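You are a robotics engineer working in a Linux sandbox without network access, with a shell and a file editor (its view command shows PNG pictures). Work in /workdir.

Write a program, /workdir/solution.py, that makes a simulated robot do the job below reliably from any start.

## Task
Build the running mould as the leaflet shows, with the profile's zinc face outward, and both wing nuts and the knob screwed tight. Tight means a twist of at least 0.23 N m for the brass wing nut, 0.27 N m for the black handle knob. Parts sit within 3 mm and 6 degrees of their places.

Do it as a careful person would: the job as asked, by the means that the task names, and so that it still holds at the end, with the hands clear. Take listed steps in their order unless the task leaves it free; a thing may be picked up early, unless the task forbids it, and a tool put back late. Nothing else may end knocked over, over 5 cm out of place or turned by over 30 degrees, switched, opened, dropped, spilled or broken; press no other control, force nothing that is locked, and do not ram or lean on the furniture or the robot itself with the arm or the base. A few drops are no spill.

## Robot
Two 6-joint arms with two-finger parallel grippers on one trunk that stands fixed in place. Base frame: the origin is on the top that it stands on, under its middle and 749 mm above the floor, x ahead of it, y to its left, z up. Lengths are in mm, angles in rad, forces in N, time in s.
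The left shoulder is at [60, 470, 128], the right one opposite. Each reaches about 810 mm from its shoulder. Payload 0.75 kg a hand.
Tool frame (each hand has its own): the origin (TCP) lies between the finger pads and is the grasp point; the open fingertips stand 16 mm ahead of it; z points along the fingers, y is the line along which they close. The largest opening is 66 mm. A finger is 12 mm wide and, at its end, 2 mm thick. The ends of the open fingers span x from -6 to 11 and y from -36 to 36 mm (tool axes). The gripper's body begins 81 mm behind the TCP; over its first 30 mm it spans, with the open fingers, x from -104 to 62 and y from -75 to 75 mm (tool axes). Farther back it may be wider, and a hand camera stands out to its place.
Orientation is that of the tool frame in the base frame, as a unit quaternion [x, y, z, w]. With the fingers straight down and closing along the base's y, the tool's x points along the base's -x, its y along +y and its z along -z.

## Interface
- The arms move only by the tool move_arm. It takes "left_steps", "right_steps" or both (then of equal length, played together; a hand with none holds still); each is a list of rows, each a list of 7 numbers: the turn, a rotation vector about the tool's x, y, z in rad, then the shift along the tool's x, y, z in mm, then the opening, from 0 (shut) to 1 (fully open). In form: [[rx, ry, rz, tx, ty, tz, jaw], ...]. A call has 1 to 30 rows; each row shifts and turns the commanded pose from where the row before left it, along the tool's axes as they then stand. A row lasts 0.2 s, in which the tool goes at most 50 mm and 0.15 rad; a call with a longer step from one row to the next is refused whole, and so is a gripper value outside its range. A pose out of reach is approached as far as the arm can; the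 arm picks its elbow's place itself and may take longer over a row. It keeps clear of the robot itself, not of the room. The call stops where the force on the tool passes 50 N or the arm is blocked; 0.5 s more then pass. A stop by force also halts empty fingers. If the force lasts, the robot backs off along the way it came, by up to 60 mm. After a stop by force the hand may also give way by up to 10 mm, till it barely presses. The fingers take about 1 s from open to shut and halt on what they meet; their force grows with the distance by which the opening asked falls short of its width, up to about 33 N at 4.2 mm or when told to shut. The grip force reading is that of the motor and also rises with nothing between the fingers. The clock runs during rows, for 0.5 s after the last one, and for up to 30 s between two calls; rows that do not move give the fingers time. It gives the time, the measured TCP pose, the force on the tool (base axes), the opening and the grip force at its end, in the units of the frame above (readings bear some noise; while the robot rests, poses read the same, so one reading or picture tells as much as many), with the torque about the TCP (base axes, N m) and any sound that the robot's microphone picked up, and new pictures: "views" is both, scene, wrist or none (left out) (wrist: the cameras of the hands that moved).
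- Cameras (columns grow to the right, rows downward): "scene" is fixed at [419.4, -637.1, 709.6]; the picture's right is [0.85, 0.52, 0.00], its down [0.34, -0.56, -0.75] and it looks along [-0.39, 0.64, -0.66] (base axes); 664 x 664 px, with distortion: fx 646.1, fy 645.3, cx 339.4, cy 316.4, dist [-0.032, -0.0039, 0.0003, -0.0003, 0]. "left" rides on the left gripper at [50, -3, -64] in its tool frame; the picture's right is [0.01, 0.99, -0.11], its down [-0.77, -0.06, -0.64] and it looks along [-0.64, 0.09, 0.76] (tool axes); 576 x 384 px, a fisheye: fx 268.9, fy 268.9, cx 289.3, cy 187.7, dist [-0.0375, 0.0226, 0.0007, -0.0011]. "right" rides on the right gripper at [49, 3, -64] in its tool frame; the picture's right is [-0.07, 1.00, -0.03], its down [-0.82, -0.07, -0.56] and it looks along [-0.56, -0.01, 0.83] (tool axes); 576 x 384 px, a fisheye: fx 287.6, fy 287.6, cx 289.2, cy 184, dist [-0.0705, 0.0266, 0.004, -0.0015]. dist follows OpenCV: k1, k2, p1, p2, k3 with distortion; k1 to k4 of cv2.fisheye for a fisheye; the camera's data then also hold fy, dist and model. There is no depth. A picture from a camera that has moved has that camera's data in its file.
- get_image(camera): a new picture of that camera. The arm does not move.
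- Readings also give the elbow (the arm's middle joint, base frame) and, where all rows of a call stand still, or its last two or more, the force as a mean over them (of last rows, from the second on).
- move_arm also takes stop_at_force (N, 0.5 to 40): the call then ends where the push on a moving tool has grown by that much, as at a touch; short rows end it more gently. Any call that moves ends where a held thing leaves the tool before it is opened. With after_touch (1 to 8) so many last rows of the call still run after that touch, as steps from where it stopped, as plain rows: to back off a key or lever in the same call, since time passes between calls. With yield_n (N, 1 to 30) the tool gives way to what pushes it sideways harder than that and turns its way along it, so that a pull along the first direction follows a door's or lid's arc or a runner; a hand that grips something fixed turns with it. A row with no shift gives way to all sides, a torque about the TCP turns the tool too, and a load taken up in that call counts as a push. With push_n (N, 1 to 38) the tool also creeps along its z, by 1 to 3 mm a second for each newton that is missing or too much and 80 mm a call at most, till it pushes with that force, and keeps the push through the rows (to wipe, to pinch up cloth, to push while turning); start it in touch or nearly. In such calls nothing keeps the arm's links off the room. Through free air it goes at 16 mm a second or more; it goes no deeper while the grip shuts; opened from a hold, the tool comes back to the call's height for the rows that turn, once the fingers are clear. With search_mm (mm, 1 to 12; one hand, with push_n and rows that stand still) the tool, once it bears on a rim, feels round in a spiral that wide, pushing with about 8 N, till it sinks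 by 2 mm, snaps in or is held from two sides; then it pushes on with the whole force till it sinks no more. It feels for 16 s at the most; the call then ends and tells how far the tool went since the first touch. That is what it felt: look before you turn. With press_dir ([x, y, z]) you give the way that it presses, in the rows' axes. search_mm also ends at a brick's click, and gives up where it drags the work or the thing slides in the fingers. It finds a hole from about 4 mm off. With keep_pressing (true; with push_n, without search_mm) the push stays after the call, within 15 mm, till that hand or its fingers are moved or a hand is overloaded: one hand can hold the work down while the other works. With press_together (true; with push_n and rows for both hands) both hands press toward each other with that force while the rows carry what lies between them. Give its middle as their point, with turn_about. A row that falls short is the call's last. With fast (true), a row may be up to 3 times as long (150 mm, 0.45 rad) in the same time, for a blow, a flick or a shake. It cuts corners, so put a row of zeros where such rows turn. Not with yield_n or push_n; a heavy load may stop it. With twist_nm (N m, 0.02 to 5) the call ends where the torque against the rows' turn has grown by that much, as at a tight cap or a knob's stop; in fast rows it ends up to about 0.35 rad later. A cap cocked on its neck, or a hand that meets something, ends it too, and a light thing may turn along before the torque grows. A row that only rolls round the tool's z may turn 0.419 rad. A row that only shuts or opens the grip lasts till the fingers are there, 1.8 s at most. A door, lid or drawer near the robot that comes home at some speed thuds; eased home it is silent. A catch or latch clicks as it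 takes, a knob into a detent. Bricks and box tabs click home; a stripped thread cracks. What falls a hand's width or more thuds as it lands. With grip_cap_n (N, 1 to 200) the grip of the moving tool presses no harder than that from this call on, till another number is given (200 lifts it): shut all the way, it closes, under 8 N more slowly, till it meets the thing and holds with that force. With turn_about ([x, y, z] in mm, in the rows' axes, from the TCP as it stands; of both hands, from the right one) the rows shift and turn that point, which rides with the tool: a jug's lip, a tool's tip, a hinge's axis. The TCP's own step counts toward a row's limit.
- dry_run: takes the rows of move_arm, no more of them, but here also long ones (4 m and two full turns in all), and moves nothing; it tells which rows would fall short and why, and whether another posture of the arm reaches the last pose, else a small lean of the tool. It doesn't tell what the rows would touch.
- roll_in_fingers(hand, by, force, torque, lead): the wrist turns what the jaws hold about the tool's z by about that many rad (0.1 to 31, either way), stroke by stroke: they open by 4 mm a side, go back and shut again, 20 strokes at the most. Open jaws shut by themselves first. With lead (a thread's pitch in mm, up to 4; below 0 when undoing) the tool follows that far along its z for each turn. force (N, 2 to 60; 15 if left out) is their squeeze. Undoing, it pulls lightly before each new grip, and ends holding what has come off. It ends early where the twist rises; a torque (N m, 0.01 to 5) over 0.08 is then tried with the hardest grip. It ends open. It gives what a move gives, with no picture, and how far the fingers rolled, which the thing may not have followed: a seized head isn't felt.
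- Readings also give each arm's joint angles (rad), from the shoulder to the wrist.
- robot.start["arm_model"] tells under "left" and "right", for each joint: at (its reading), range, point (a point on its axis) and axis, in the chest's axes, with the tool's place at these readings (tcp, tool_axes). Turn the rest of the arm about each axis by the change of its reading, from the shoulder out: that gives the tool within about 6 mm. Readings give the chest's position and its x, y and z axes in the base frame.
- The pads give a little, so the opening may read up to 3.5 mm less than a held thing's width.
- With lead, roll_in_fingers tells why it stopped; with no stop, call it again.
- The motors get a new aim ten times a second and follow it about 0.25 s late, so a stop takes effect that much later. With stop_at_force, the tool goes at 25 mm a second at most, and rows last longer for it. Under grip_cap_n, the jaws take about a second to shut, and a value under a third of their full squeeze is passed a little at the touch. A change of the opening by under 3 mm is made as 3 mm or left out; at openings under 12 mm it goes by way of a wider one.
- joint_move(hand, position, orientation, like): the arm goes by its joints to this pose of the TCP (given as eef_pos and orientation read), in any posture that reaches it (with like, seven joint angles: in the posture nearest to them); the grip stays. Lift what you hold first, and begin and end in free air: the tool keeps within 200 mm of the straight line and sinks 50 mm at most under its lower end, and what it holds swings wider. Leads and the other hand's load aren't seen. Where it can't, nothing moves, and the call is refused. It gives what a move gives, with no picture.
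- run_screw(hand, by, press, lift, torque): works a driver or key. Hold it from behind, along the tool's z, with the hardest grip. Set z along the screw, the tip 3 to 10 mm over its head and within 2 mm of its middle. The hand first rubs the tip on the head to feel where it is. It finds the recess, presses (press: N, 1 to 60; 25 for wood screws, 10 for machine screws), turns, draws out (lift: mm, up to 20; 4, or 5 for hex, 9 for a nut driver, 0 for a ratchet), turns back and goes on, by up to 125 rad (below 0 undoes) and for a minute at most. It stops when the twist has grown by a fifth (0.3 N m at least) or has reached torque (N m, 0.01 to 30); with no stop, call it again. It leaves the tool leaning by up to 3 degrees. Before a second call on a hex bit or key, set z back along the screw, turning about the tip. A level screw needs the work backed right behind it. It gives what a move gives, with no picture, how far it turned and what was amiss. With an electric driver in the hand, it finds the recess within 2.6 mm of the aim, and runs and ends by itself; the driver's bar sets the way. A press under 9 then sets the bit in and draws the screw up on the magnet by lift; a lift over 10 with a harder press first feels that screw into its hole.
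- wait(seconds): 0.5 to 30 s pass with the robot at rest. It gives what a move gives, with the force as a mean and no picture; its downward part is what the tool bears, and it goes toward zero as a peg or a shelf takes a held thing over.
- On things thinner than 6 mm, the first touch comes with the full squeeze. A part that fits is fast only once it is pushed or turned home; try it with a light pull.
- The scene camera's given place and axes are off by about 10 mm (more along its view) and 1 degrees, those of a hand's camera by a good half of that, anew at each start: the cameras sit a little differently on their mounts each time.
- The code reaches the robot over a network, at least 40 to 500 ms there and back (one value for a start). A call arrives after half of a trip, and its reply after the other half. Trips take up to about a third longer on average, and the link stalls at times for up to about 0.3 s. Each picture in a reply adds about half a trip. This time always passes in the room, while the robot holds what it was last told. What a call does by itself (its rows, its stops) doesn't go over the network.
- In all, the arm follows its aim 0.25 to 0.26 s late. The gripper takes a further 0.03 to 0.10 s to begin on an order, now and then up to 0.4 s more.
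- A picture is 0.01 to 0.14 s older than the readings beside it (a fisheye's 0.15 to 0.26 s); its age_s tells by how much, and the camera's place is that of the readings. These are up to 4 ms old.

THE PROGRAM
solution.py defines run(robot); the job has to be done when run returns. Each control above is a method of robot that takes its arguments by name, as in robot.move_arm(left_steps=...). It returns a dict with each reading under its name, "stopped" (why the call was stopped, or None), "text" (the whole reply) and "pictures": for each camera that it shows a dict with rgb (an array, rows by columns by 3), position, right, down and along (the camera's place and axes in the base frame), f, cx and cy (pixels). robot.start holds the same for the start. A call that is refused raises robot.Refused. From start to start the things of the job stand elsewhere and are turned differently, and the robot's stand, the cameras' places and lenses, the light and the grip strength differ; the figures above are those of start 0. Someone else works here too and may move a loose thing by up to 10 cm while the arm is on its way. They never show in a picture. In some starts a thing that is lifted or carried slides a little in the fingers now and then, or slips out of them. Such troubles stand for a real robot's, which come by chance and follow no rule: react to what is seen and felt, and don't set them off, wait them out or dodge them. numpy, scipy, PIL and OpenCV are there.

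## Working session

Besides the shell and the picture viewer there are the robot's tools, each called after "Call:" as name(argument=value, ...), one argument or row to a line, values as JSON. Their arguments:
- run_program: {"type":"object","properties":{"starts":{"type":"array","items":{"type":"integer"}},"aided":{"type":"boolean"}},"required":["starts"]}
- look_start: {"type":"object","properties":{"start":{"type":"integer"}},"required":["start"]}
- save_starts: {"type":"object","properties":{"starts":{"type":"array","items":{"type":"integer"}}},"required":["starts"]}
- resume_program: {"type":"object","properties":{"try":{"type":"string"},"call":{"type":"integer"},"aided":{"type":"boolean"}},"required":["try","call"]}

Start 0 reads:
t: 0.0
left_eef_pos: [303.4, 180.8, 237.5]
left_orientation: [0.002, 1.0, 0.009, -0.008]
left_ft_force: [-0.8, -0.1, 0.2]
left_ft_torque: [0.0, -0.05, -0.01]
left_finger_gap: 66.1
left_grip_force: 0.0
left_joint angles: [0.871, 0.079, 0.0, 1.443, 0.002, 1.644, 0.866]
left_elbow: [113.0, 407.0, 422.0]
right_eef_pos: [338.1, -94.8, 236.9]
right_orientation: [-0.005, 1.0, -0.008, -0.007]
right_ft_force: [-0.3, -0.5, -0.7]
right_ft_torque: [0.0, 0.01, -0.06]
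right_finger_gap: 66.1
right_grip_force: 0.1
right_joint angles: [0.932, 0.422, 0.0, 0.951, 0.003, 1.791, 0.92]
right_elbow: [165.9, -328.1, 376.9]
chest position: [0.1, -0.1, 128.0]
chest axes: [[1.0, 0.0, 0.0], [0.0, 1.0, 0.0], [0.0, 0.0, 1.0]]
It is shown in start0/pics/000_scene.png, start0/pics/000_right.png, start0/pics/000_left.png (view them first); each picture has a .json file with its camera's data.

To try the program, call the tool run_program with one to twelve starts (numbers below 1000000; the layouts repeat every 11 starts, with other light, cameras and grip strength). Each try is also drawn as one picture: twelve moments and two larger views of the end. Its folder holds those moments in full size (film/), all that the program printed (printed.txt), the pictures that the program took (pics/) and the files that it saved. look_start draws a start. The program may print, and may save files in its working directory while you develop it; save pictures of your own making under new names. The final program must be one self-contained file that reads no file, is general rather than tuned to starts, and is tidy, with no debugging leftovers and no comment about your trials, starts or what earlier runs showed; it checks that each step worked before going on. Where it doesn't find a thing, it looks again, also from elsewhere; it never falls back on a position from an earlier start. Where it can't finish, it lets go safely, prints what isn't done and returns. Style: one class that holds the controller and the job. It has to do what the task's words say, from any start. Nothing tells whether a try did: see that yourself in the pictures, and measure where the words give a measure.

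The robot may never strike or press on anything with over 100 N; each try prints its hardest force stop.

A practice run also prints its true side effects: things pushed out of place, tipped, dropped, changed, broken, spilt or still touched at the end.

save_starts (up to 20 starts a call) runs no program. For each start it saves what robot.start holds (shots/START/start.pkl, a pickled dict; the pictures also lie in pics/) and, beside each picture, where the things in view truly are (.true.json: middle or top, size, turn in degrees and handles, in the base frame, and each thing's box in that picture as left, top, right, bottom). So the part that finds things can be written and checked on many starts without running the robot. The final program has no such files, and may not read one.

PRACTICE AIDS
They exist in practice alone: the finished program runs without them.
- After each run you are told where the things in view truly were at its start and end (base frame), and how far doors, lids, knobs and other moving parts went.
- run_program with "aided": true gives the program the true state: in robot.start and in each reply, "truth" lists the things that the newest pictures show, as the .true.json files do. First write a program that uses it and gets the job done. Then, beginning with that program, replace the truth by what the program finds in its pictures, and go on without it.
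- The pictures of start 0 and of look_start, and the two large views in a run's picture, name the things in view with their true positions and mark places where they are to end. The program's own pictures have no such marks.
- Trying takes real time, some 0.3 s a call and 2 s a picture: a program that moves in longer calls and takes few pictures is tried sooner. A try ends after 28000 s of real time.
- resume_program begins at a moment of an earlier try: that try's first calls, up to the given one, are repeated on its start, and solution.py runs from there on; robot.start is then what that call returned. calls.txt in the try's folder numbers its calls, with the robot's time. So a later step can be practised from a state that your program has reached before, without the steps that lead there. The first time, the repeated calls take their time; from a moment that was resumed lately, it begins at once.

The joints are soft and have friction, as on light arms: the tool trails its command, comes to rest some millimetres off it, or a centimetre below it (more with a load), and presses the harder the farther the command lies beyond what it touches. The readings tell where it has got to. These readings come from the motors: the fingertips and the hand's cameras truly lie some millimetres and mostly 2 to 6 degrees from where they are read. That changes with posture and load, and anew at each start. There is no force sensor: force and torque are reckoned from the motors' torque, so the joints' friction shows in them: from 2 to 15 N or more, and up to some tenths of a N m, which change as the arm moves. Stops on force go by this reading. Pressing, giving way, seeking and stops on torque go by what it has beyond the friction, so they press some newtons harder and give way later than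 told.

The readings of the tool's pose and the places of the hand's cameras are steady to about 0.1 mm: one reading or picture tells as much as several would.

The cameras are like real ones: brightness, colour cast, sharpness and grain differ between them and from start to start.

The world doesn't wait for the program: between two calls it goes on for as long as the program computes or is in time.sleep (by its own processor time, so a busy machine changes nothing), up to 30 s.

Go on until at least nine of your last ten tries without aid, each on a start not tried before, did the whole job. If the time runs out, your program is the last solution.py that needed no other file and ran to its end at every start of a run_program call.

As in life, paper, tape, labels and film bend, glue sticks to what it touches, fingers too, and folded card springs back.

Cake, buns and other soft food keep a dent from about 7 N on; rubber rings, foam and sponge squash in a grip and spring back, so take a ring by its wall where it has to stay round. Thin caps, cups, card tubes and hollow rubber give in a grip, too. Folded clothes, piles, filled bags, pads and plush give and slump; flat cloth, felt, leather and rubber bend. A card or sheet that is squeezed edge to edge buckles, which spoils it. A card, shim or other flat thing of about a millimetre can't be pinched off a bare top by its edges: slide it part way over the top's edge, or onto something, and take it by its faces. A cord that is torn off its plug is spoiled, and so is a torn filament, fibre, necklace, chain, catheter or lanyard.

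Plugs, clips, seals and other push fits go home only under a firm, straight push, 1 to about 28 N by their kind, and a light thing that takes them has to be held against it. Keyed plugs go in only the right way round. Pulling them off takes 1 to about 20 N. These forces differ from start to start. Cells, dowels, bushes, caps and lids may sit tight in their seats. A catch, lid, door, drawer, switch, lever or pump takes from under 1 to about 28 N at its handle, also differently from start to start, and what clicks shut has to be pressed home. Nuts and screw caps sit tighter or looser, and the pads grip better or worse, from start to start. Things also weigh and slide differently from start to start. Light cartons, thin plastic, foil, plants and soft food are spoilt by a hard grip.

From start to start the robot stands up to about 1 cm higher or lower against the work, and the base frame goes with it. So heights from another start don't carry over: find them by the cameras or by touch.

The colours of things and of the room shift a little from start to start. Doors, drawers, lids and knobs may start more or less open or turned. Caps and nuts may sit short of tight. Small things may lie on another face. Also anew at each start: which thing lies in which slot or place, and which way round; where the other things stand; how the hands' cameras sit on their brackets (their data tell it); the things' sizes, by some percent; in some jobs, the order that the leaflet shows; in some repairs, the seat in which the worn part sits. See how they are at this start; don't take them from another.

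View /workdir/start0/pics/000_scene.png

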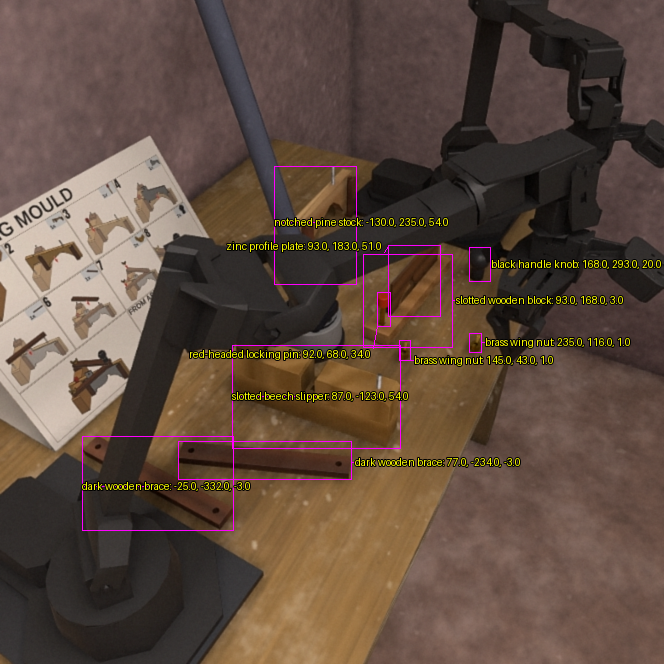

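View /workdir/start0/pics/000_right.png

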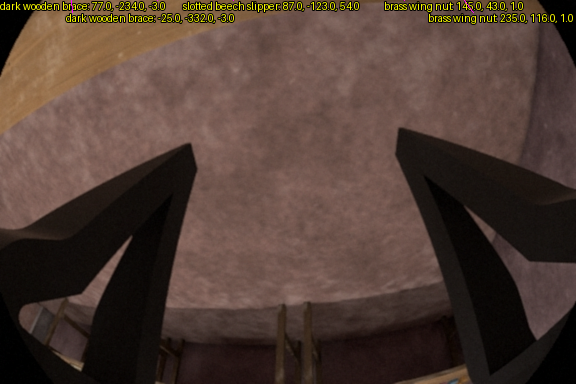

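View /workdir/start0/pics/000_left.png

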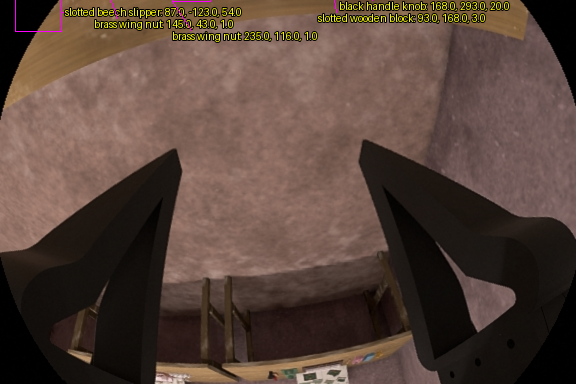

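```bash
cd /workdir; ls -laR . | head -50; for f in start0/pics/*.json; do echo $f; cat $f; echo; done; nproc; free -g; python3 -c "import cv2, scipy, numpy, sys; print(cv2.__version__, scipy.__version__, numpy.__version__, sys.version)"; pip list 2>/dev/null
```

```text
.:
total 16
drwxr-xr-x  4 agent agent 4096 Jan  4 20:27 .
drwxr-xr-x 22 root  root  4096 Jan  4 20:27 ..
drwxr-xr-x  2 agent agent 4096 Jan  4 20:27 pics
drwxr-xr-x  3 agent agent 4096 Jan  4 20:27 start0

./pics:
total 8
drwxr-xr-x 2 agent agent 4096 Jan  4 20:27 .
drwxr-xr-x 4 agent agent 4096 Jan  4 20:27 ..

./start0:
total 12
drwxr-xr-x 3 agent agent 4096 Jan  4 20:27 .
drwxr-xr-x 4 agent agent 4096 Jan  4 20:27 ..
drwxr-xr-x 2 agent agent 4096 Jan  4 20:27 pics

./start0/pics:
total 1084
drwxr-xr-x 2 agent agent   4096 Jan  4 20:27 .
drwxr-xr-x 3 agent agent   4096 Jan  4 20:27 ..
-rw-r--r-- 1 agent agent    270 Jan  1  1970 000_left.json
-rw-r--r-- 1 agent agent 250990 Jan  1  1970 000_left.png
-rw-r--r-- 1 agent agent    271 Jan  1  1970 000_right.json
-rw-r--r-- 1 agent agent 270275 Jan  1  1970 000_right.png
-rw-r--r-- 1 agent agent    273 Jan  1  1970 000_scene.json
-rw-r--r-- 1 agent agent 562532 Jan  1  1970 000_scene.png
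start0/pics/000_left.json
{"position": [253.9, 176.9, 301.6], "right": [-0.0073, 0.9923, 0.1233], "down": [0.78, -0.0715, 0.6217], "along": [0.6257, 0.1006, -0.7735], "f": 268.9, "cx": 289.3, "cy": 187.7, "fy": 268.9, "dist": [-0.0375, 0.0226, 0.0007, -0.0011], "model": "fisheye", "age_s": 0.19}
start0/pics/000_right.json
{"position": [288.8, -90.9, 301.5], "right": [0.0581, 0.9982, 0.0142], "down": [0.8326, -0.0563, 0.551], "along": [0.5509, -0.0202, -0.8344], "f": 287.6, "cx": 289.2, "cy": 184.0, "fy": 287.6, "dist": [-0.0705, 0.0266, 0.004, -0.0015], "model": "fisheye", "age_s": 0.185}
start0/pics/000_scene.json
{"position": [419.4, -637.1, 709.6], "right": [0.8548, 0.519, 0.0], "down": [0.3424, -0.5639, -0.7516], "along": [-0.3901, 0.6424, -0.6597], "f": 646.1, "cx": 339.4, "cy": 316.4, "fy": 645.3, "dist": [-0.032, -0.0039, 0.0003, -0.0003, 0], "model": "radial", "age_s": 0.116}
2
               total        used        free      shared  buff/cache   available
Mem:               3           0           3           0           0           3
Swap:              0           0           0
4.12.0 1.16.1 2.3.5 3.13.15 (main, Aug  5 2026, 12:25:43) [GCC 15.3.0]
```

Call:
save_starts(
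  starts=[0,1,2,3,4,5,6,7,8,9,10,11,12,13,14,15,16,17,18,19],
)

```text
shots/0: start.pkl, pics/000_scene.true.json, pics/000_right.true.json, pics/000_left.true.json
shots/1: start.pkl, pics/000_scene.true.json, pics/000_right.true.json, pics/000_left.true.json
shots/2: start.pkl, pics/000_scene.true.json, pics/000_right.true.json, pics/000_left.true.json
shots/3: start.pkl, pics/000_scene.true.json, pics/000_right.true.json, pics/000_left.true.json
shots/4: start.pkl, pics/000_scene.true.json, pics/000_right.true.json, pics/000_left.true.json
shots/5: start.pkl, pics/000_scene.true.json, pics/000_right.true.json, pics/000_left.true.json
shots/6: start.pkl, pics/000_scene.true.json, pics/000_right.true.json, pics/000_left.true.json
shots/7: start.pkl, pics/000_scene.true.json, pics/000_right.true.json, pics/000_left.true.json
shots/8: start.pkl, pics/000_scene.true.json, pics/000_right.true.json, pics/000_left.true.json
shots/9: start.pkl, pics/000_scene.true.json, pics/000_right.true.json, pics/000_left.true.json
shots/10: start.pkl, pics/000_scene.true.json, pics/000_right.true.json, pics/000_left.true.json
shots/11: start.pkl, pics/000_scene.true.json, pics/000_right.true.json, pics/000_left.true.json
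shots/12: start.pkl, pics/000_scene.true.json, pics/000_right.true.json, pics/000_left.true.json
shots/13: start.pkl, pics/000_scene.true.json, pics/000_right.true.json, pics/000_left.true.json
shots/14: start.pkl, pics/000_scene.true.json, pics/000_right.true.json, pics/000_left.true.json
shots/15: start.pkl, pics/000_scene.true.json, pics/000_right.true.json, pics/000_left.true.json
shots/16: start.pkl, pics/000_scene.true.json, pics/000_right.true.json, pics/000_left.true.json
shots/17: start.pkl, pics/000_scene.true.json, pics/000_right.true.json, pics/000_left.true.json
shots/18: start.pkl, pics/000_scene.true.json, pics/000_right.true.json, pics/000_left.true.json
shots/19: start.pkl, pics/000_scene.true.json, pics/000_right.true.json, pics/000_left.true.json
```

Call:
look_start(
  start=1,
)

```text
t: 0.0
left_eef_pos: [322.8, 143.6, 237.4]
left_orientation: [0.003, 1.0, 0.009, -0.007]
left_ft_force: [0.1, -0.2, -0.5]
left_ft_torque: [-0.05, -0.01, -0.02]
left_finger_gap: 66.1
left_grip_force: 0.0
left_joint angles: [0.894, 0.225, 0.0, 1.244, 0.0, 1.695, 0.887]
left_elbow: [139.0, 372.0, 407.0]
right_eef_pos: [333.5, -111.7, 236.4]
right_orientation: [-0.004, 1.0, -0.01, -0.008]
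right_ft_force: [0.5, -0.3, -1.4]
right_ft_torque: [0.04, -0.03, 0.01]
right_finger_gap: 66.1
right_grip_force: 0.1
right_joint angles: [0.918, 0.353, 0.0, 1.063, 0.0, 1.752, 0.911]
right_elbow: [156.9, -343.0, 389.0]
chest position: [-0.1, 0.1, 128.0]
chest axes: [[1.0, -0.0001, 0.0], [0.0001, 1.0, 0.0], [0.0, 0.0, 1.0]]
pictures: runs/002_start1/pics/000_scene.png, runs/002_start1/pics/000_right.png, runs/002_start1/pics/000_left.png
```

```bash
cd /workdir; cat shots/0/pics/000_scene.true.json; echo; python3 -c "
import pickle
d=pickle.load(open('shots/0/start.pkl','rb'))
for k,v in d.items():
    if k!='pictures': print(k,':',v)
print({k:(v if k!='rgb' else v.shape) for k,v in d['pictures']['scene'].items()})
"; ls shots/0/pics runs/*
```

```text
{"time_s": 0.0, "things": [{"name": "slotted beech slipper", "centre": [87.0, -123.0, 54.0], "size": [42.0, 232.0, 126.0], "yaw": 97.0, "tilt": 0, "foot_top_z": [-9.0, 117.0], "box": [232, 345, 400, 448]}, {"name": "notched pine stock", "centre": [-130.0, 235.0, 54.0], "size": [282.0, 34.0, 127.0], "yaw": 95.0, "tilt": 0, "foot_top_z": [-9.0, 118.0], "box": [274, 166, 356, 284]}, {"name": "zinc profile plate", "centre": [93.0, 183.0, 51.0], "size": [180.0, 5.0, 112.0], "yaw": -91.0, "tilt": 0, "foot_top_z": [-5.0, 106.0], "box": [388, 245, 440, 316]}, {"name": "red-headed locking pin", "centre": [92.0, 68.0, 34.0], "size": [19.0, 19.0, 78.0], "yaw": 139.0, "tilt": 0, "foot_top_z": [-5.0, 73.0], "box": [377, 292, 390, 326]}, {"name": "dark wooden brace", "centre": [77.0, -234.0, -3.0], "size": [226.0, 27.0, 13.0], "yaw": -155.0, "tilt": 0, "foot_top_z": [-9.0, 3.0], "box": [178, 441, 351, 479]}, {"name": "dark wooden brace", "centre": [-25.0, -332.0, -3.0], "size": [226.0, 27.0, 13.0], "yaw": -178.0, "tilt": 0, "foot_top_z":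 [-9.0, 3.0], "box": [82, 436, 233, 530]}, {"name": "brass wing nut", "centre": [145.0, 43.0, 1.0], "size": [34.0, 17.0, 20.0], "yaw": 103.0, "tilt": 0, "foot_top_z": [-9.0, 11.0], "box": [399, 340, 410, 360]}, {"name": "brass wing nut", "centre": [235.0, 116.0, 1.0], "size": [34.0, 17.0, 20.0], "yaw": 95.0, "tilt": 0, "foot_top_z": [-9.0, 11.0], "box": [469, 333, 481, 352]}, {"name": "black handle knob", "centre": [168.0, 293.0, 20.0], "size": [40.0, 40.0, 58.0], "yaw": 81.0, "tilt": 0, "foot_top_z": [-9.0, 49.0], "box": [469, 247, 490, 281]}, {"name": "slotted wooden block", "centre": [93.0, 168.0, 3.0], "size": [242.0, 46.0, 25.0], "yaw": 89.0, "tilt": 0, "foot_top_z": [-9.0, 16.0], "box": [363, 254, 452, 347]}]}
stopped : None
text : t: 0.0
left_eef_pos: [303.4, 180.8, 237.5]
left_orientation: [0.002, 1.0, 0.009, -0.008]
left_ft_force: [-0.8, -0.1, 0.2]
left_ft_torque: [0.0, -0.05, -0.01]
left_finger_gap: 66.1
left_grip_force: 0.0
left_joint angles: [0.871, 0.079, 0.0, 1.443, 0.002, 1.644, 0.866]
left_elbow: [113.0, 407.0, 422.0]
right_eef_pos: [338.1, -94.8, 236.9]
right_orientation: [-0.005, 1.0, -0.008, -0.007]
right_ft_force: [-0.3, -0.5, -0.7]
right_ft_torque: [0.0, 0.01, -0.06]
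right_finger_gap: 66.1
right_grip_force: 0.1
right_joint angles: [0.932, 0.422, 0.0, 0.951, 0.003, 1.791, 0.92]
right_elbow: [165.9, -328.1, 376.9]
chest position: [0.1, -0.1, 128.0]
chest axes: [[1.0, 0.0, 0.0], [0.0, 1.0, 0.0], [0.0, 0.0, 1.0]]
t : 0.0
left_eef_pos : [303.4, 180.8, 237.5]
left_orientation : [0.002, 1.0, 0.009, -0.008]
left_ft_force : [-0.8, -0.1, 0.2]
left_ft_torque : [0.0, -0.05, -0.01]
left_finger_gap : 66.1
left_grip_force : 0.0
left_joint angles : [0.871, 0.079, 0.0, 1.443, 0.002, 1.644, 0.866]
left_elbow : [113.0, 407.0, 422.0]
right_eef_pos : [338.1, -94.8, 236.9]
right_orientation : [-0.005, 1.0, -0.008, -0.007]
right_ft_force : [-0.3, -0.5, -0.7]
right_ft_torque : [0.0, 0.01, -0.06]
right_finger_gap : 66.1
right_grip_force : 0.1
right_joint angles : [0.932, 0.422, 0.0, 0.951, 0.003, 1.791, 0.92]
right_elbow : [165.9, -328.1, 376.9]
chest position : [0.1, -0.1, 128.0]
chest axes : [[1.0, 0.0, 0.0], [0.0, 1.0, 0.0], [0.0, 0.0, 1.0]]
arm_model : {'left': {'at': [0.87022, 0.07854, 0.0, 1.44269, 0.00105, 1.64375, 0.86586], 'range': [[-3.05433, 3.05433], [-1.81514, 1.22173], [0.0, 0.0], [0.03491, 3.10669], [-3.05433, 3.05433], [-1.8326, 2.19911], [-3.05433, 3.05433]], 'point': [[60.0, 470.0, -48.0], [60.0, 470.0, 0.0], [60.0, 470.0, 0.0], [113.4, 406.6, 294.4], [242.2, 253.9, 304.4], [306.6, 177.6, 309.3], [304.9, 179.4, 204.6]], 'axis': [[0.0, 0.0, -1.0], [0.7644, 0.6447, 0.0], [0.0, 0.0, 0.0], [0.7644, 0.6447, 0.0], [-0.6439, 0.7635, -0.0496], [0.7645, 0.6447, -0.001], [0.0159, -0.0173, 0.9997]], 'slides': [False, False, False, False, False, False, False], 'tcp': [303.5, 181.0, 109.6], 'tool_axes': [[-0.9999, 0.0034, 0.0151], [0.0037, 0.9998, 0.0172], [-0.0151, 0.0173, -0.9997]]}, 'right': {'at': [0.93166, 0.42185, 0.0, 0.95051, 0.00314, 1.79071, 0.92049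], 'range': [[-3.05433, 3.05433], [-1.81514, 1.22173], [0.0, 0.0], [0.03491, 3.10669], [-3.05433, 3.05433], [-1.8326, 2.19911], [-3.05433, 3.05433]], 'point': [[60.0, -470.0, -48.0], [60.0, -470.0, 0.0], [60.0, -470.0, 0.0], [165.7, -327.8, 249.4], [282.6, -170.4, 288.8], [341.1, -91.8, 308.5], [339.5, -93.4, 203.8]], 'axis': [[0.0, 0.0, 1.0], [-0.8026, 0.5965, 0.0], [0.0, 0.0, 0.0], [-0.8026, 0.5965, 0.0], [0.5848, 0.7868, 0.1971], [-0.803, 0.596, 0.0031], [-0.0153, -0.0154, -0.9998]], 'slides': [False, False, False, False, False, False, False], 'tcp': [338.1, -94.8, 108.8], 'tool_axes': [[-0.9998, -0.011, 0.0147], [-0.0112, 0.9998, -0.0152], [-0.0145, -0.0154, -0.9998]]}}
{'position': array([ 419.4, -637.1,  709.6]), 'right': array([0.8548, 0.519 , 0.    ]), 'down': array([ 0.3424, -0.5639, -0.7516]), 'along': array([-0.3901,  0.6424, -0.6597]), 'f': 646.1, 'cx': 339.4, 'cy': 316.4, 'fy': 645.3, 'dist': array([-0.032 , -0.0039,  0.0003, -0.0003,  0.    ]), 'model': 'radial', 'age_s': 0.116, 'rgb': (664, 664, 3)}
runs/002_start1:
pics

shots/0/pics:
000_left.json
000_left.png
000_left.true.json
000_right.json
000_right.png
000_right.true.json
000_scene.json
000_scene.png
000_scene.true.json
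```

View /workdir/runs/002_start1/pics/000_scene.png

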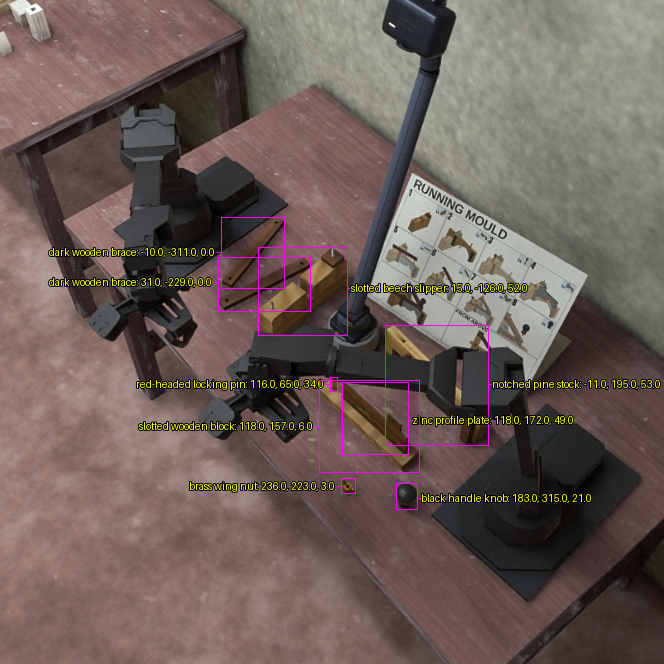

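```bash
cd /workdir; mkdir -p dev; python3 -c "
import pickle, numpy as np, json
from PIL import Image
ims=[]
for s in range(12):
    d=pickle.load(open(f'shots/{s}/start.pkl','rb'))
    ims.append(d['pictures']['scene']['rgb'])
    print(s, d['pictures']['scene']['rgb'].shape, d['pictures']['scene']['position'], d['pictures']['scene']['along'],d['pictures']['scene']['f'], d['pictures']['left']['rgb'].shape,d['pictures']['left']['f'], d['arm_model']['left']['point'][0])
for k in range(3):
    W=np.zeros((664*2,664*2,3),np.uint8)
    for i in range(4):
        im=np.array(Image.fromarray(ims[k*4+i]).resize((664,664)))
        W[(i//2)*664:(i//2+1)*664,(i%2)*664:(i%2+1)*664]=im
    Image.fromarray(W).save(f'dev/sc{k}.png')
for s in range(20):
    th={}
    print('---',s)
    seen=set()
    for c in ['scene','left','right']:
        for t in json.load(open(f'shots/{s}/pics/000_{c}.true.json'))['things']:
            key=(t['name'],tuple(t['centre']))
            if key in seen: continue
            seen.add(key)
            print('  ',t['name'][-14:],[int(x) for x in t['centre']],[int(x) for x in t['size']],int(t['yaw']),t['tilt'],[int(x) for x in t['foot_top_z']], {k:v for k,v in t.items() if k not in ('name','centre','size','yaw','tilt','foot_top_z','box')} or '')
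    if s==12: break
"
```

```text
0 (664, 664, 3) [ 419.4 -637.1  709.6] [-0.3901  0.6424 -0.6597] 646.1 (384, 576, 3) 268.9 [60.0, 470.0, -48.0]
1 (664, 664, 3) [ 741.   727.8 1483. ] [-0.3959 -0.4131 -0.8201] 914.1 (384, 576, 3) 252.0 [60.0, 470.0, -48.0]
2 (664, 664, 3) [-303.3 -450.2  839.6] [ 0.4692  0.4455 -0.7625] 610.5 (384, 576, 3) 267.8 [60.0, 470.0, -48.0]
3 (664, 664, 3) [389.5 509.3 872.4] [-0.2627 -0.4998 -0.8254] 714.9 (384, 576, 3) 251.6 [60.0, 470.0, -48.0]
4 (664, 664, 3) [-734.4 -676.8  885.5] [ 0.6382  0.5257 -0.5624] 896.1 (384, 576, 3) 267.9 [60.0, 470.0, -48.0]
5 (664, 664, 3) [ 470.8 -610.   715.3] [-0.44    0.6194 -0.6502] 857.8 (384, 576, 3) 259.2 [60.0, 470.0, -48.0]
6 (664, 664, 3) [473.6 917.9 950.2] [-0.2908 -0.6954 -0.6572] 861.0 (384, 576, 3) 244.1 [60.0, 470.0, -48.0]
7 (664, 664, 3) [1024.9  944.7 1250.5] [-0.5299 -0.55   -0.6455] 914.1 (384, 576, 3) 253.7 [60.0, 470.0, -48.0]
8 (664, 664, 3) [1214.2 -755.3 1051.3] [-0.6807  0.4581 -0.5716] 932.5 (384, 576, 3) 251.9 [60.0, 470.0, -48.0]
9 (664, 664, 3) [ 306.9  -95.1 1117.3] [-0.1781  0.0755 -0.9811] 710.7 (384, 576, 3) 259.6 [60.0, 470.0, -48.0]
10 (664, 664, 3) [-214.3  687.2  644.5] [ 0.3779 -0.7196 -0.5825] 683.6 (384, 576, 3) 251.4 [60.0, 470.0, -48.0]
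11 (664, 664, 3) [ 688.5  843.6 1495.7] [-0.3956 -0.4587 -0.7956] 923.2 (384, 576, 3) 275.6 [60.0, 470.0, -48.0]
--- 0
    beech slipper [87, -123, 54] [42, 232, 126] 97 0 [-9, 117] 
   hed pine stock [-130, 235, 54] [282, 34, 127] 95 0 [-9, 118] 
    profile plate [93, 183, 51] [180, 5, 112] -91 0 [-5, 106] 
   ed locking pin [92, 68, 34] [19, 19, 78] 139 0 [-5, 73] 
   k wooden brace [77, -234, -3] [226, 27, 13] -155 0 [-9, 3] 
   k wooden brace [-25, -332, -3] [226, 27, 13] -178 0 [-9, 3] 
   brass wing nut [145, 43, 1] [34, 17, 20] 103 0 [-9, 11] 
   brass wing nut [235, 116, 1] [34, 17, 20] 95 0 [-9, 11] 
   ck handle knob [168, 293, 20] [40, 40, 58] 81 0 [-9, 49] 
   d wooden block [93, 168, 3] [242, 46, 25] 89 0 [-9, 16] 
--- 1
    beech slipper [15, -126, 52] [39, 213, 116] 92 0 [-6, 110] 
   hed pine stock [-11, 195, 53] [259, 31, 117] 84 0 [-6, 111] 
    profile plate [118, 172, 49] [166, 5, 103] -91 0 [-2, 101] 
   ed locking pin [116, 65, 34] [17, 17, 72] -92 0 [-2, 70] 
   k wooden brace [31, -229, 0] [208, 25, 12] 169 0 [-6, 6] 
   k wooden brace [-10, -311, 0] [208, 25, 12] -164 0 [-6, 6] 
   brass wing nut [188, -3, 3] [31, 15, 18] 103 0 [-6, 12] 
   brass wing nut [236, 223, 3] [31, 15, 18] 90 0 [-6, 12] 
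   ck handle knob [183, 315, 21] [37, 37, 53] 42 0 [-6, 47] 
   d wooden block [118, 157, 6] [223, 43, 23] 89 0 [-6, 17] 
--- 2
    beech slipper [142, 180, 58] [40, 221, 121] -88 0 [-3, 118] 
   hed pine stock [241, -266, 58] [270, 32, 122] -127 0 [-3, 119] 
    profile plate [138, -150, 55] [172, 5, 107] 86 0 [1, 108] 
   ed locking pin [146, -40, 39] [18, 18, 74] -16 0 [1, 76] 
   k wooden brace [167, 275, 3] [216, 26, 12] -5 0 [-3, 10] 
   k wooden brace [198, 329, 3] [216, 26, 12] -11 0 [-3, 10] 
   brass wing nut [53, -82, 7] [32, 16, 19] -100 0 [-3, 17] 
   brass wing nut [-18, -173, 7] [32, 16, 19] -55 0 [-3, 17] 
   ck handle knob [9, -292, 25] [38, 38, 55] -83 0 [-3, 53] 
   leaflet [482, -18, 125] [403, 185, 255] -98 0 [-3, 252] 
   d wooden block [139, -135, 10] [232, 44, 24] -94 0 [-3, 22] 
--- 3
    beech slipper [112, -106, 56] [39, 216, 118] 81 0 [-2, 115] 
   hed pine stock [-120, 204, 57] [263, 31, 119] 87 0 [-2, 116] 
    profile plate [109, 236, 53] [168, 5, 104] -84 0 [1, 105] 
   ed locking pin [120, 129, 38] [18, 18, 73] -104 0 [1, 74] 
   k wooden brace [136, -224, 3] [211, 26, 12] -180 0 [-2, 9] 
   k wooden brace [173, -287, 3] [211, 26, 12] -169 0 [-2, 9] 
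   brass wing nut [193, 87, 7] [31, 16, 19] 86 0 [-2, 16] 
   brass wing nut [234, 170, 7] [31, 16, 19] 65 0 [-2, 16] 
   ck handle knob [173, 357, 25] [37, 37, 54] 136 0 [-2, 52] 
   d wooden block [110, 222, 9] [226, 43, 24] 96 0 [-2, 21] 
--- 4
    beech slipper [168, 153, 54] [38, 208, 113] -107 0 [-3, 111] 
   hed pine stock [142, -213, 54] [253, 30, 114] 107 0 [-3, 112] 
    profile plate [224, -156, 51] [161, 5, 100] -68 0 [1, 101] 
   ed locking pin [263, -252, 36] [17, 17, 70] 147 0 [1, 71] 
   k wooden brace [158, 271, 3] [203, 25, 11] 12 0 [-3, 9] 
   k wooden brace [149, 342, 3] [203, 25, 11] 11 0 [-3, 9] 
   brass wing nut [10, -106, 6] [30, 15, 18] -115 0 [-3, 15] 
   brass wing nut [-3, -208, 6] [30, 15, 18] -81 0 [-3, 15] 
   ck handle knob [38, -285, 23] [36, 36, 52] -61 0 [-3, 49] 
   leaflet [453, 197, 128] [414, 190, 262] -98 0 [-3, 259] 
   d wooden block [229, -169, 9] [217, 42, 23] 112 0 [-3, 20] 
--- 5
    beech slipper [97, -110, 52] [37, 205, 112] 81 0 [-4, 108] 
   hed pine stock [-41, 232, 52] [250, 30, 113] 113 0 [-4, 109] 
    profile plate [54, 195, 49] [160, 5, 99] -80 0 [-1, 98] 
   ed locking pin [71, 94, 34] [17, 17, 69] -55 0 [-1, 69] 
   k wooden brace [145, -205, 1] [201, 24, 11] -174 0 [-4, 7] 
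   k wooden brace [-42, -332, 1] [201, 24, 11] 166 0 [-4, 7] 
   brass wing nut [90, 45, 5] [30, 15, 18] 44 0 [-4, 13] 
   brass wing nut [254, 150, 5] [30, 15, 18] 95 0 [-4, 13] 
   ck handle knob [115, 212, 21] [35, 35, 51] 73 0 [-4, 47] 
   d wooden block [57, 181, 7] [215, 41, 22] 100 0 [-4, 18] 
--- 6
    beech slipper [53, -131, 57] [41, 228, 124] 110 0 [-5, 119] 
   hed pine stock [-66, 218, 57] [277, 33, 125] 115 0 [-5, 120] 
    profile plate [81, 233, 54] [177, 5, 110] -98 0 [-1, 109] 
   ed locking pin [66, 120, 37] [19, 19, 77] 62 0 [-1, 75] 
   k wooden brace [51, -254, 1] [222, 27, 12] -179 0 [-5, 7] 
   k wooden brace [-3, -334, 1] [222, 27, 12] -179 0 [-5, 7] 
   brass wing nut [214, 46, 5] [33, 17, 20] 91 0 [-5, 14] 
   brass wing nut [192, 183, 5] [33, 17, 20] 71 0 [-5, 14] 
   ck handle knob [239, 321, 23] [39, 39, 57] 120 0 [-5, 52] 
   d wooden block [79, 218, 7] [238, 46, 25] 82 0 [-5, 20] 
--- 7
    beech slipper [55, -169, 55] [40, 221, 121] 79 0 [-5, 115] 
   hed pine stock [-29, 215, 55] [269, 32, 122] 115 0 [-5, 116] 
    profile plate [97, 247, 52] [172, 5, 106] -86 0 [-1, 105] 
   ed locking pin [105, 137, 36] [18, 18, 74] 16 0 [-1, 73] 
   k wooden brace [173, -238, 1] [216, 26, 12] -178 0 [-5, 7] 
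   k wooden brace [42, -347, 1] [216, 26, 12] -170 0 [-5, 7] 
   brass wing nut [208, 123, 4] [32, 16, 19] 100 0 [-5, 14] 
   brass wing nut [244, 166, 4] [32, 16, 19] 130 0 [-5, 14] 
   ck handle knob [187, 300, 22] [38, 38, 55] 95 0 [-5, 50] 
   d wooden block [98, 232, 7] [231, 44, 24] 94 0 [-5, 19] 
--- 8
    beech slipper [99, -156, 54] [39, 212, 116] 94 0 [-3, 112] 
   hed pine stock [-124, 128, 55] [259, 31, 117] 93 0 [-3, 113] 
    profile plate [58, 217, 52] [165, 5, 102] -66 0 [0, 103] 
   ed locking pin [101, 120, 36] [17, 17, 71] 1 0 [0, 72] 
   k wooden brace [95, -257, 2] [208, 25, 12] -178 0 [-3, 8] 
   k wooden brace [89, -332, 2] [208, 25, 12] 179 0 [-3, 8] 
   brass wing nut [154, 80, 6] [31, 15, 18] 99 0 [-3, 15] 
   brass wing nut [205, 173, 6] [31, 15, 18] 72 0 [-3, 15] 
   ck handle knob [72, 337, 23] [37, 37, 53] 68 0 [-3, 50] 
   d wooden block [64, 204, 8] [222, 42, 23] 114 0 [-3, 20] 
--- 9
    beech slipper [38, -144, 58] [40, 218, 119] 103 0 [-1, 118] 
   hed pine stock [-65, 192, 59] [265, 32, 120] 94 0 [-1, 119] 
    profile plate [52, 234, 55] [169, 5, 105] -110 0 [3, 108] 
   ed locking pin [15, 132, 40] [18, 18, 73] -169 0 [3, 76] 
   k wooden brace [94, -247, 5] [213, 26, 12] -168 0 [-1, 11] 
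   k wooden brace [104, -304, 5] [213, 26, 12] -177 0 [-1, 11] 
   brass wing nut [185, 125, 8] [32, 16, 19] 75 0 [-1, 18] 
   brass wing nut [207, 219, 8] [32, 16, 19] 127 0 [-1, 18] 
   ck handle knob [161, 377, 26] [38, 38, 54] 91 0 [-1, 54] 
   d wooden block [47, 220, 11] [228, 44, 24] 70 0 [-1, 23] 
--- 10
    beech slipper [190, 134, 59] [40, 220, 120] -88 0 [0, 119] 
   hed pine stock [210, -280, 60] [268, 32, 121] -71 0 [0, 120] 
    profile plate [299, -130, 56] [171, 5, 106] 96 0 [4, 109] 
   ed locking pin [287, -21, 41] [18, 18, 74] -84 0 [4, 77] 
   k wooden brace [75, 245, 6] [215, 26, 12] 11 0 [0, 12] 
   k wooden brace [234, 351, 6] [215, 26, 12] 15 0 [0, 12] 
   brass wing nut [106, -183, 9] [32, 16, 19] -116 0 [0, 19] 
   brass wing nut [67, -98, 9] [32, 16, 19] -103 0 [0, 19] 
   ck handle knob [113, -295, 27] [38, 38, 55] -41 0 [0, 55] 
   d wooden block [298, -115, 12] [230, 44, 24] -84 0 [0, 24] 
   leaflet [445, 41, 129] [409, 188, 259] -78 0 [0, 258] 
--- 11
    beech slipper [87, -123, 54] [42, 232, 126] 97 0 [-9, 117] 
   hed pine stock [-130, 235, 54] [282, 34, 127] 95 0 [-9, 118] 
    profile plate [94, 183, 51] [180, 5, 112] -91 0 [-5, 106] 
   ed locking pin [92, 68, 34] [19, 19, 78] 139 0 [-5, 73] 
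   k wooden brace [77, -234, -3] [226, 27, 13] -155 0 [-9, 3] 
   k wooden brace [-25, -332, -3] [226, 27, 13] -179 0 [-9, 3] 
   brass wing nut [145, 43, 1] [34, 17, 20] 103 0 [-9, 11] 
   brass wing nut [235, 116, 1] [34, 17, 20] 95 0 [-9, 11] 
   ck handle knob [168, 293, 20] [40, 40, 58] 81 0 [-9, 49] 
   d wooden block [93, 168, 3] [242, 46, 25] 89 0 [-9, 16] 
--- 12
    beech slipper [15, -126, 52] [39, 213, 116] 92 0 [-6, 110] 
   hed pine stock [-11, 195, 53] [259, 31, 117] 84 0 [-6, 111] 
    profile plate [118, 172, 49] [166, 5, 103] -91 0 [-2, 101] 
   ed locking pin [116, 65, 34] [17, 17, 72] -92 0 [-2, 70] 
   k wooden brace [31, -229, 0] [208, 25, 12] 169 0 [-6, 6] 
   k wooden brace [-10, -311, 0] [208, 25, 12] -164 0 [-6, 6] 
   brass wing nut [188, -3, 3] [31, 15, 18] 103 0 [-6, 12] 
   brass wing nut [236, 223, 3] [31, 15, 18] 90 0 [-6, 12] 
   ck handle knob [183, 315, 21] [37, 37, 53] 42 0 [-6, 47] 
   d wooden block [118, 157, 6] [223, 43, 23] 89 0 [-6, 17] 
```

View /workdir/dev/sc0.png

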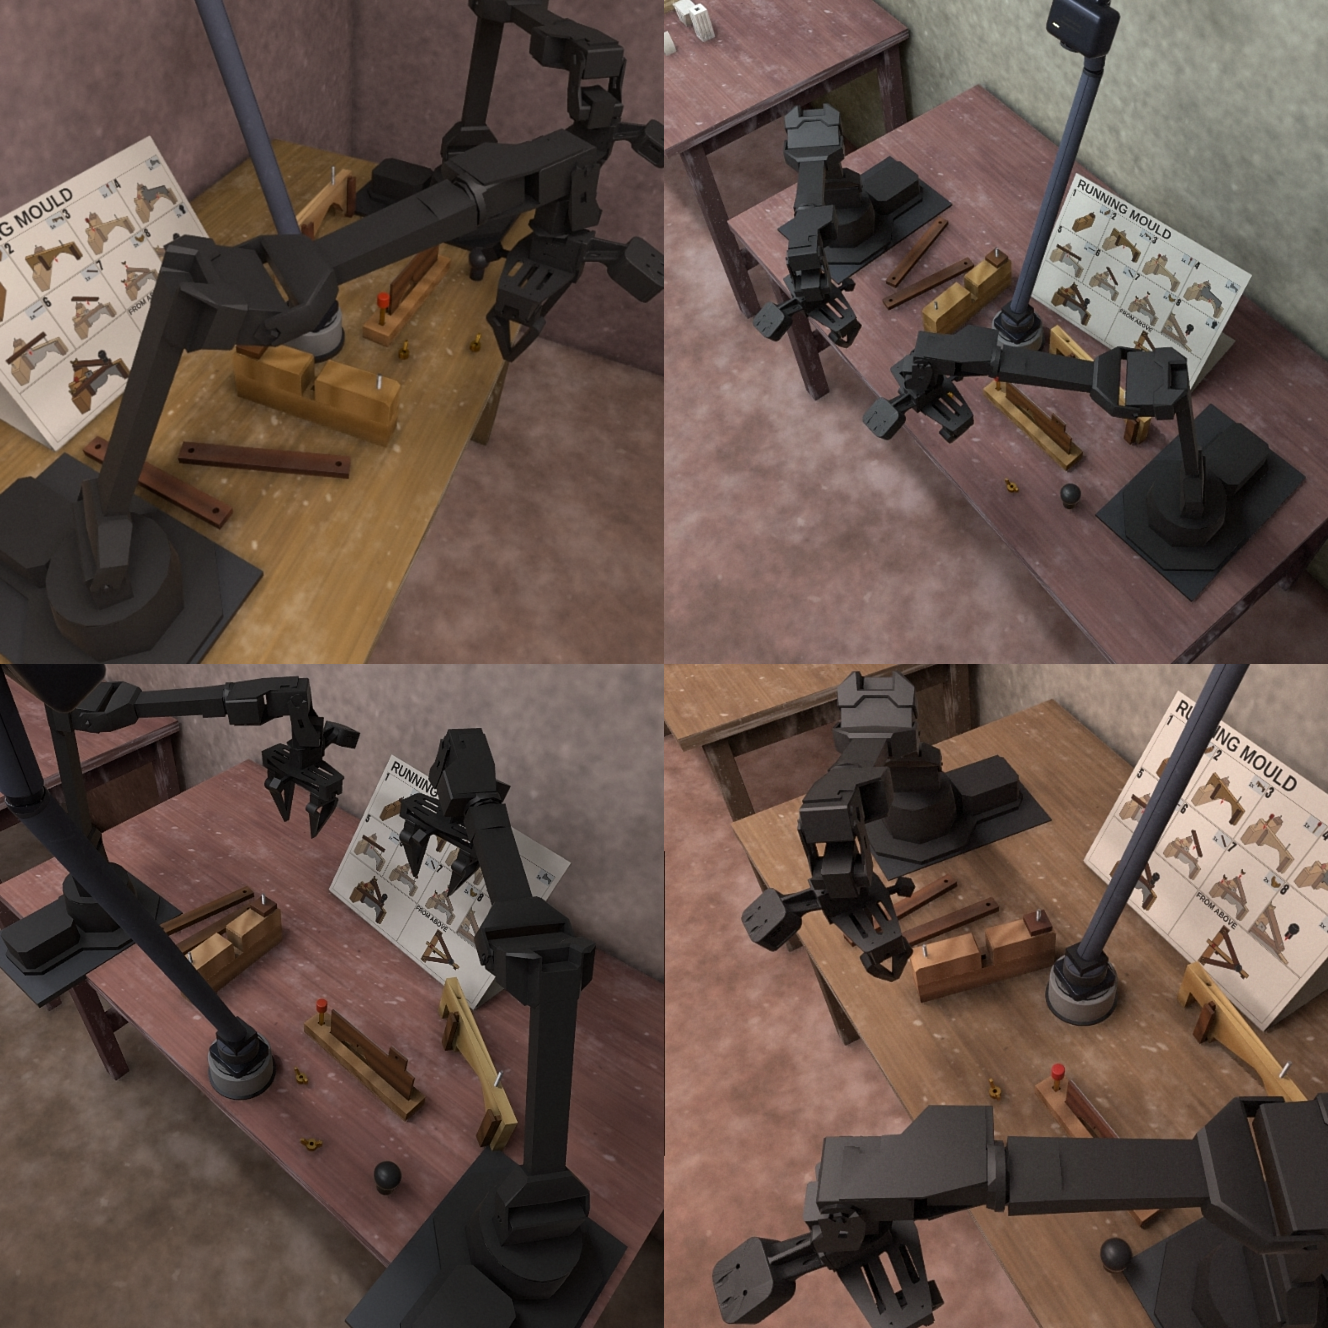

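View /workdir/dev/sc1.png

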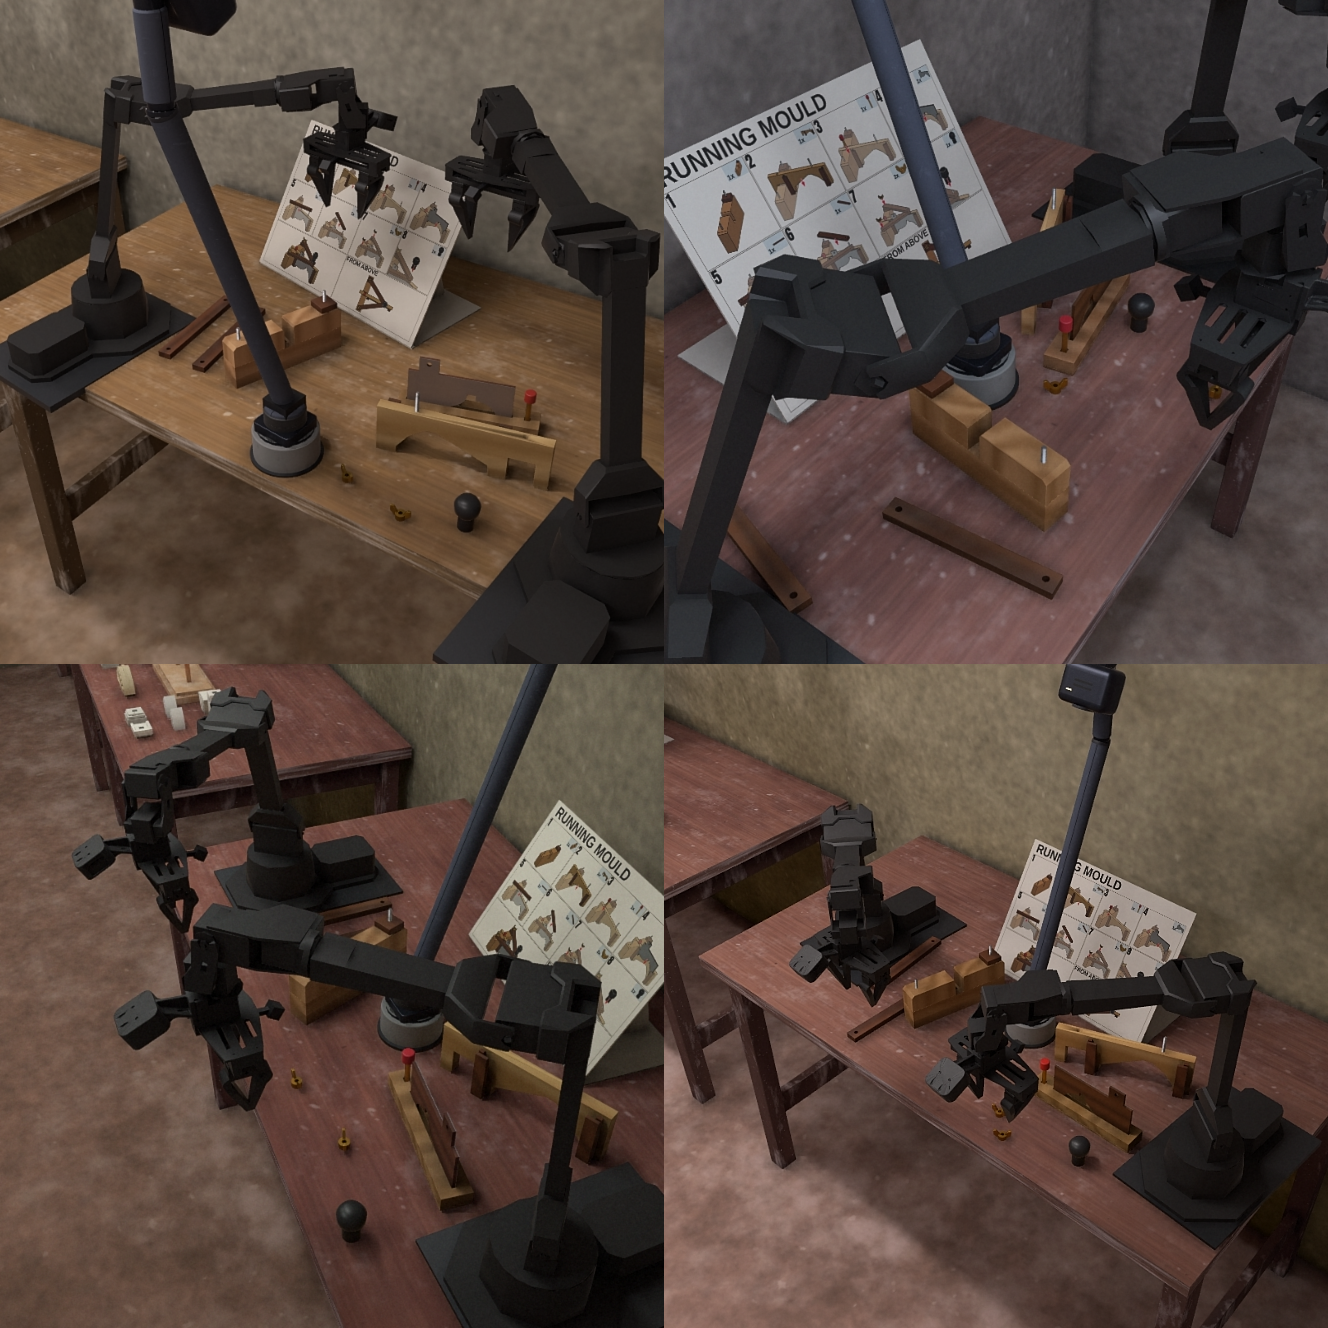

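View /workdir/dev/sc2.png

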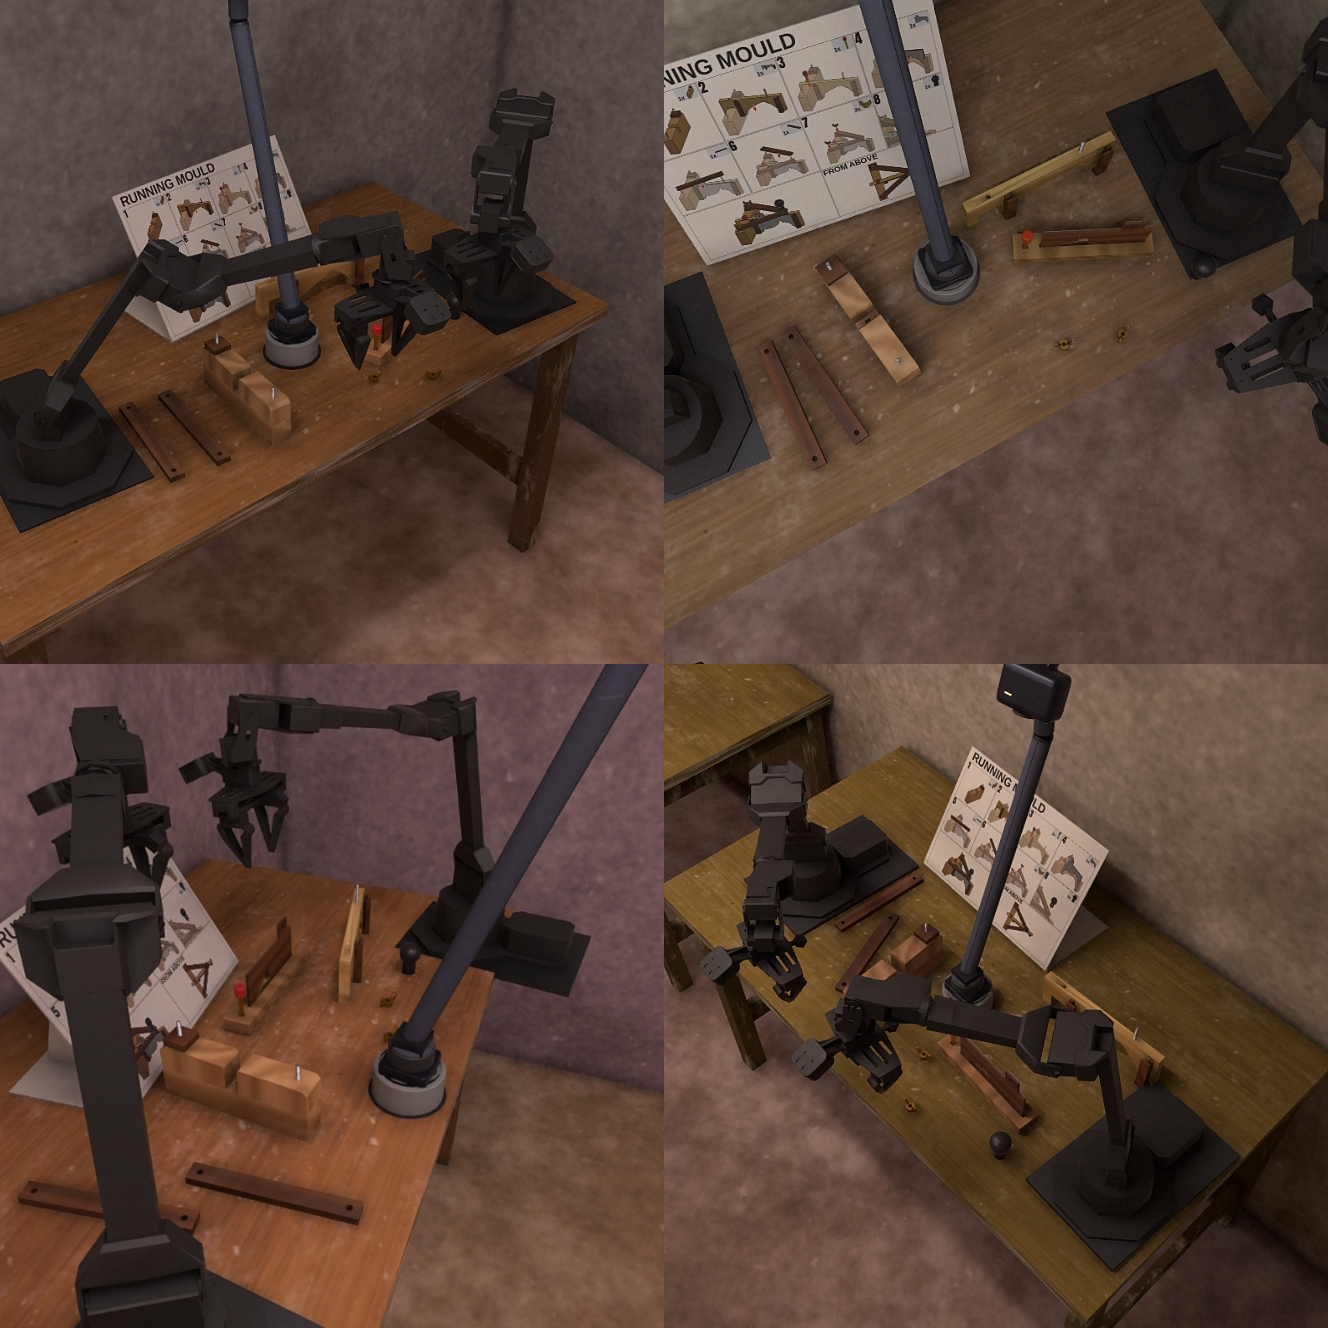

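```bash
cd /workdir; python3 -c "
import pickle, numpy as np, json, cv2
from PIL import Image
def g(s): return pickle.load(open(f'shots/{s}/start.pkl','rb'))['pictures']
a=g(9)['scene']['rgb'][0:270,0:320]
Image.fromarray(cv2.resize(a,None,fx=4,fy=4,interpolation=cv2.INTER_CUBIC)).save('dev/a.png')
W=np.zeros((384*3,576*2,3),np.uint8)
for i,s in enumerate([2,4,10]):
    p=g(s); W[i*384:(i+1)*384,:576]=p['left']['rgb']; W[i*384:(i+1)*384,576:]=p['right']['rgb']
Image.fromarray(W).save('dev/b.png')
"
```

```text
(no output)
```

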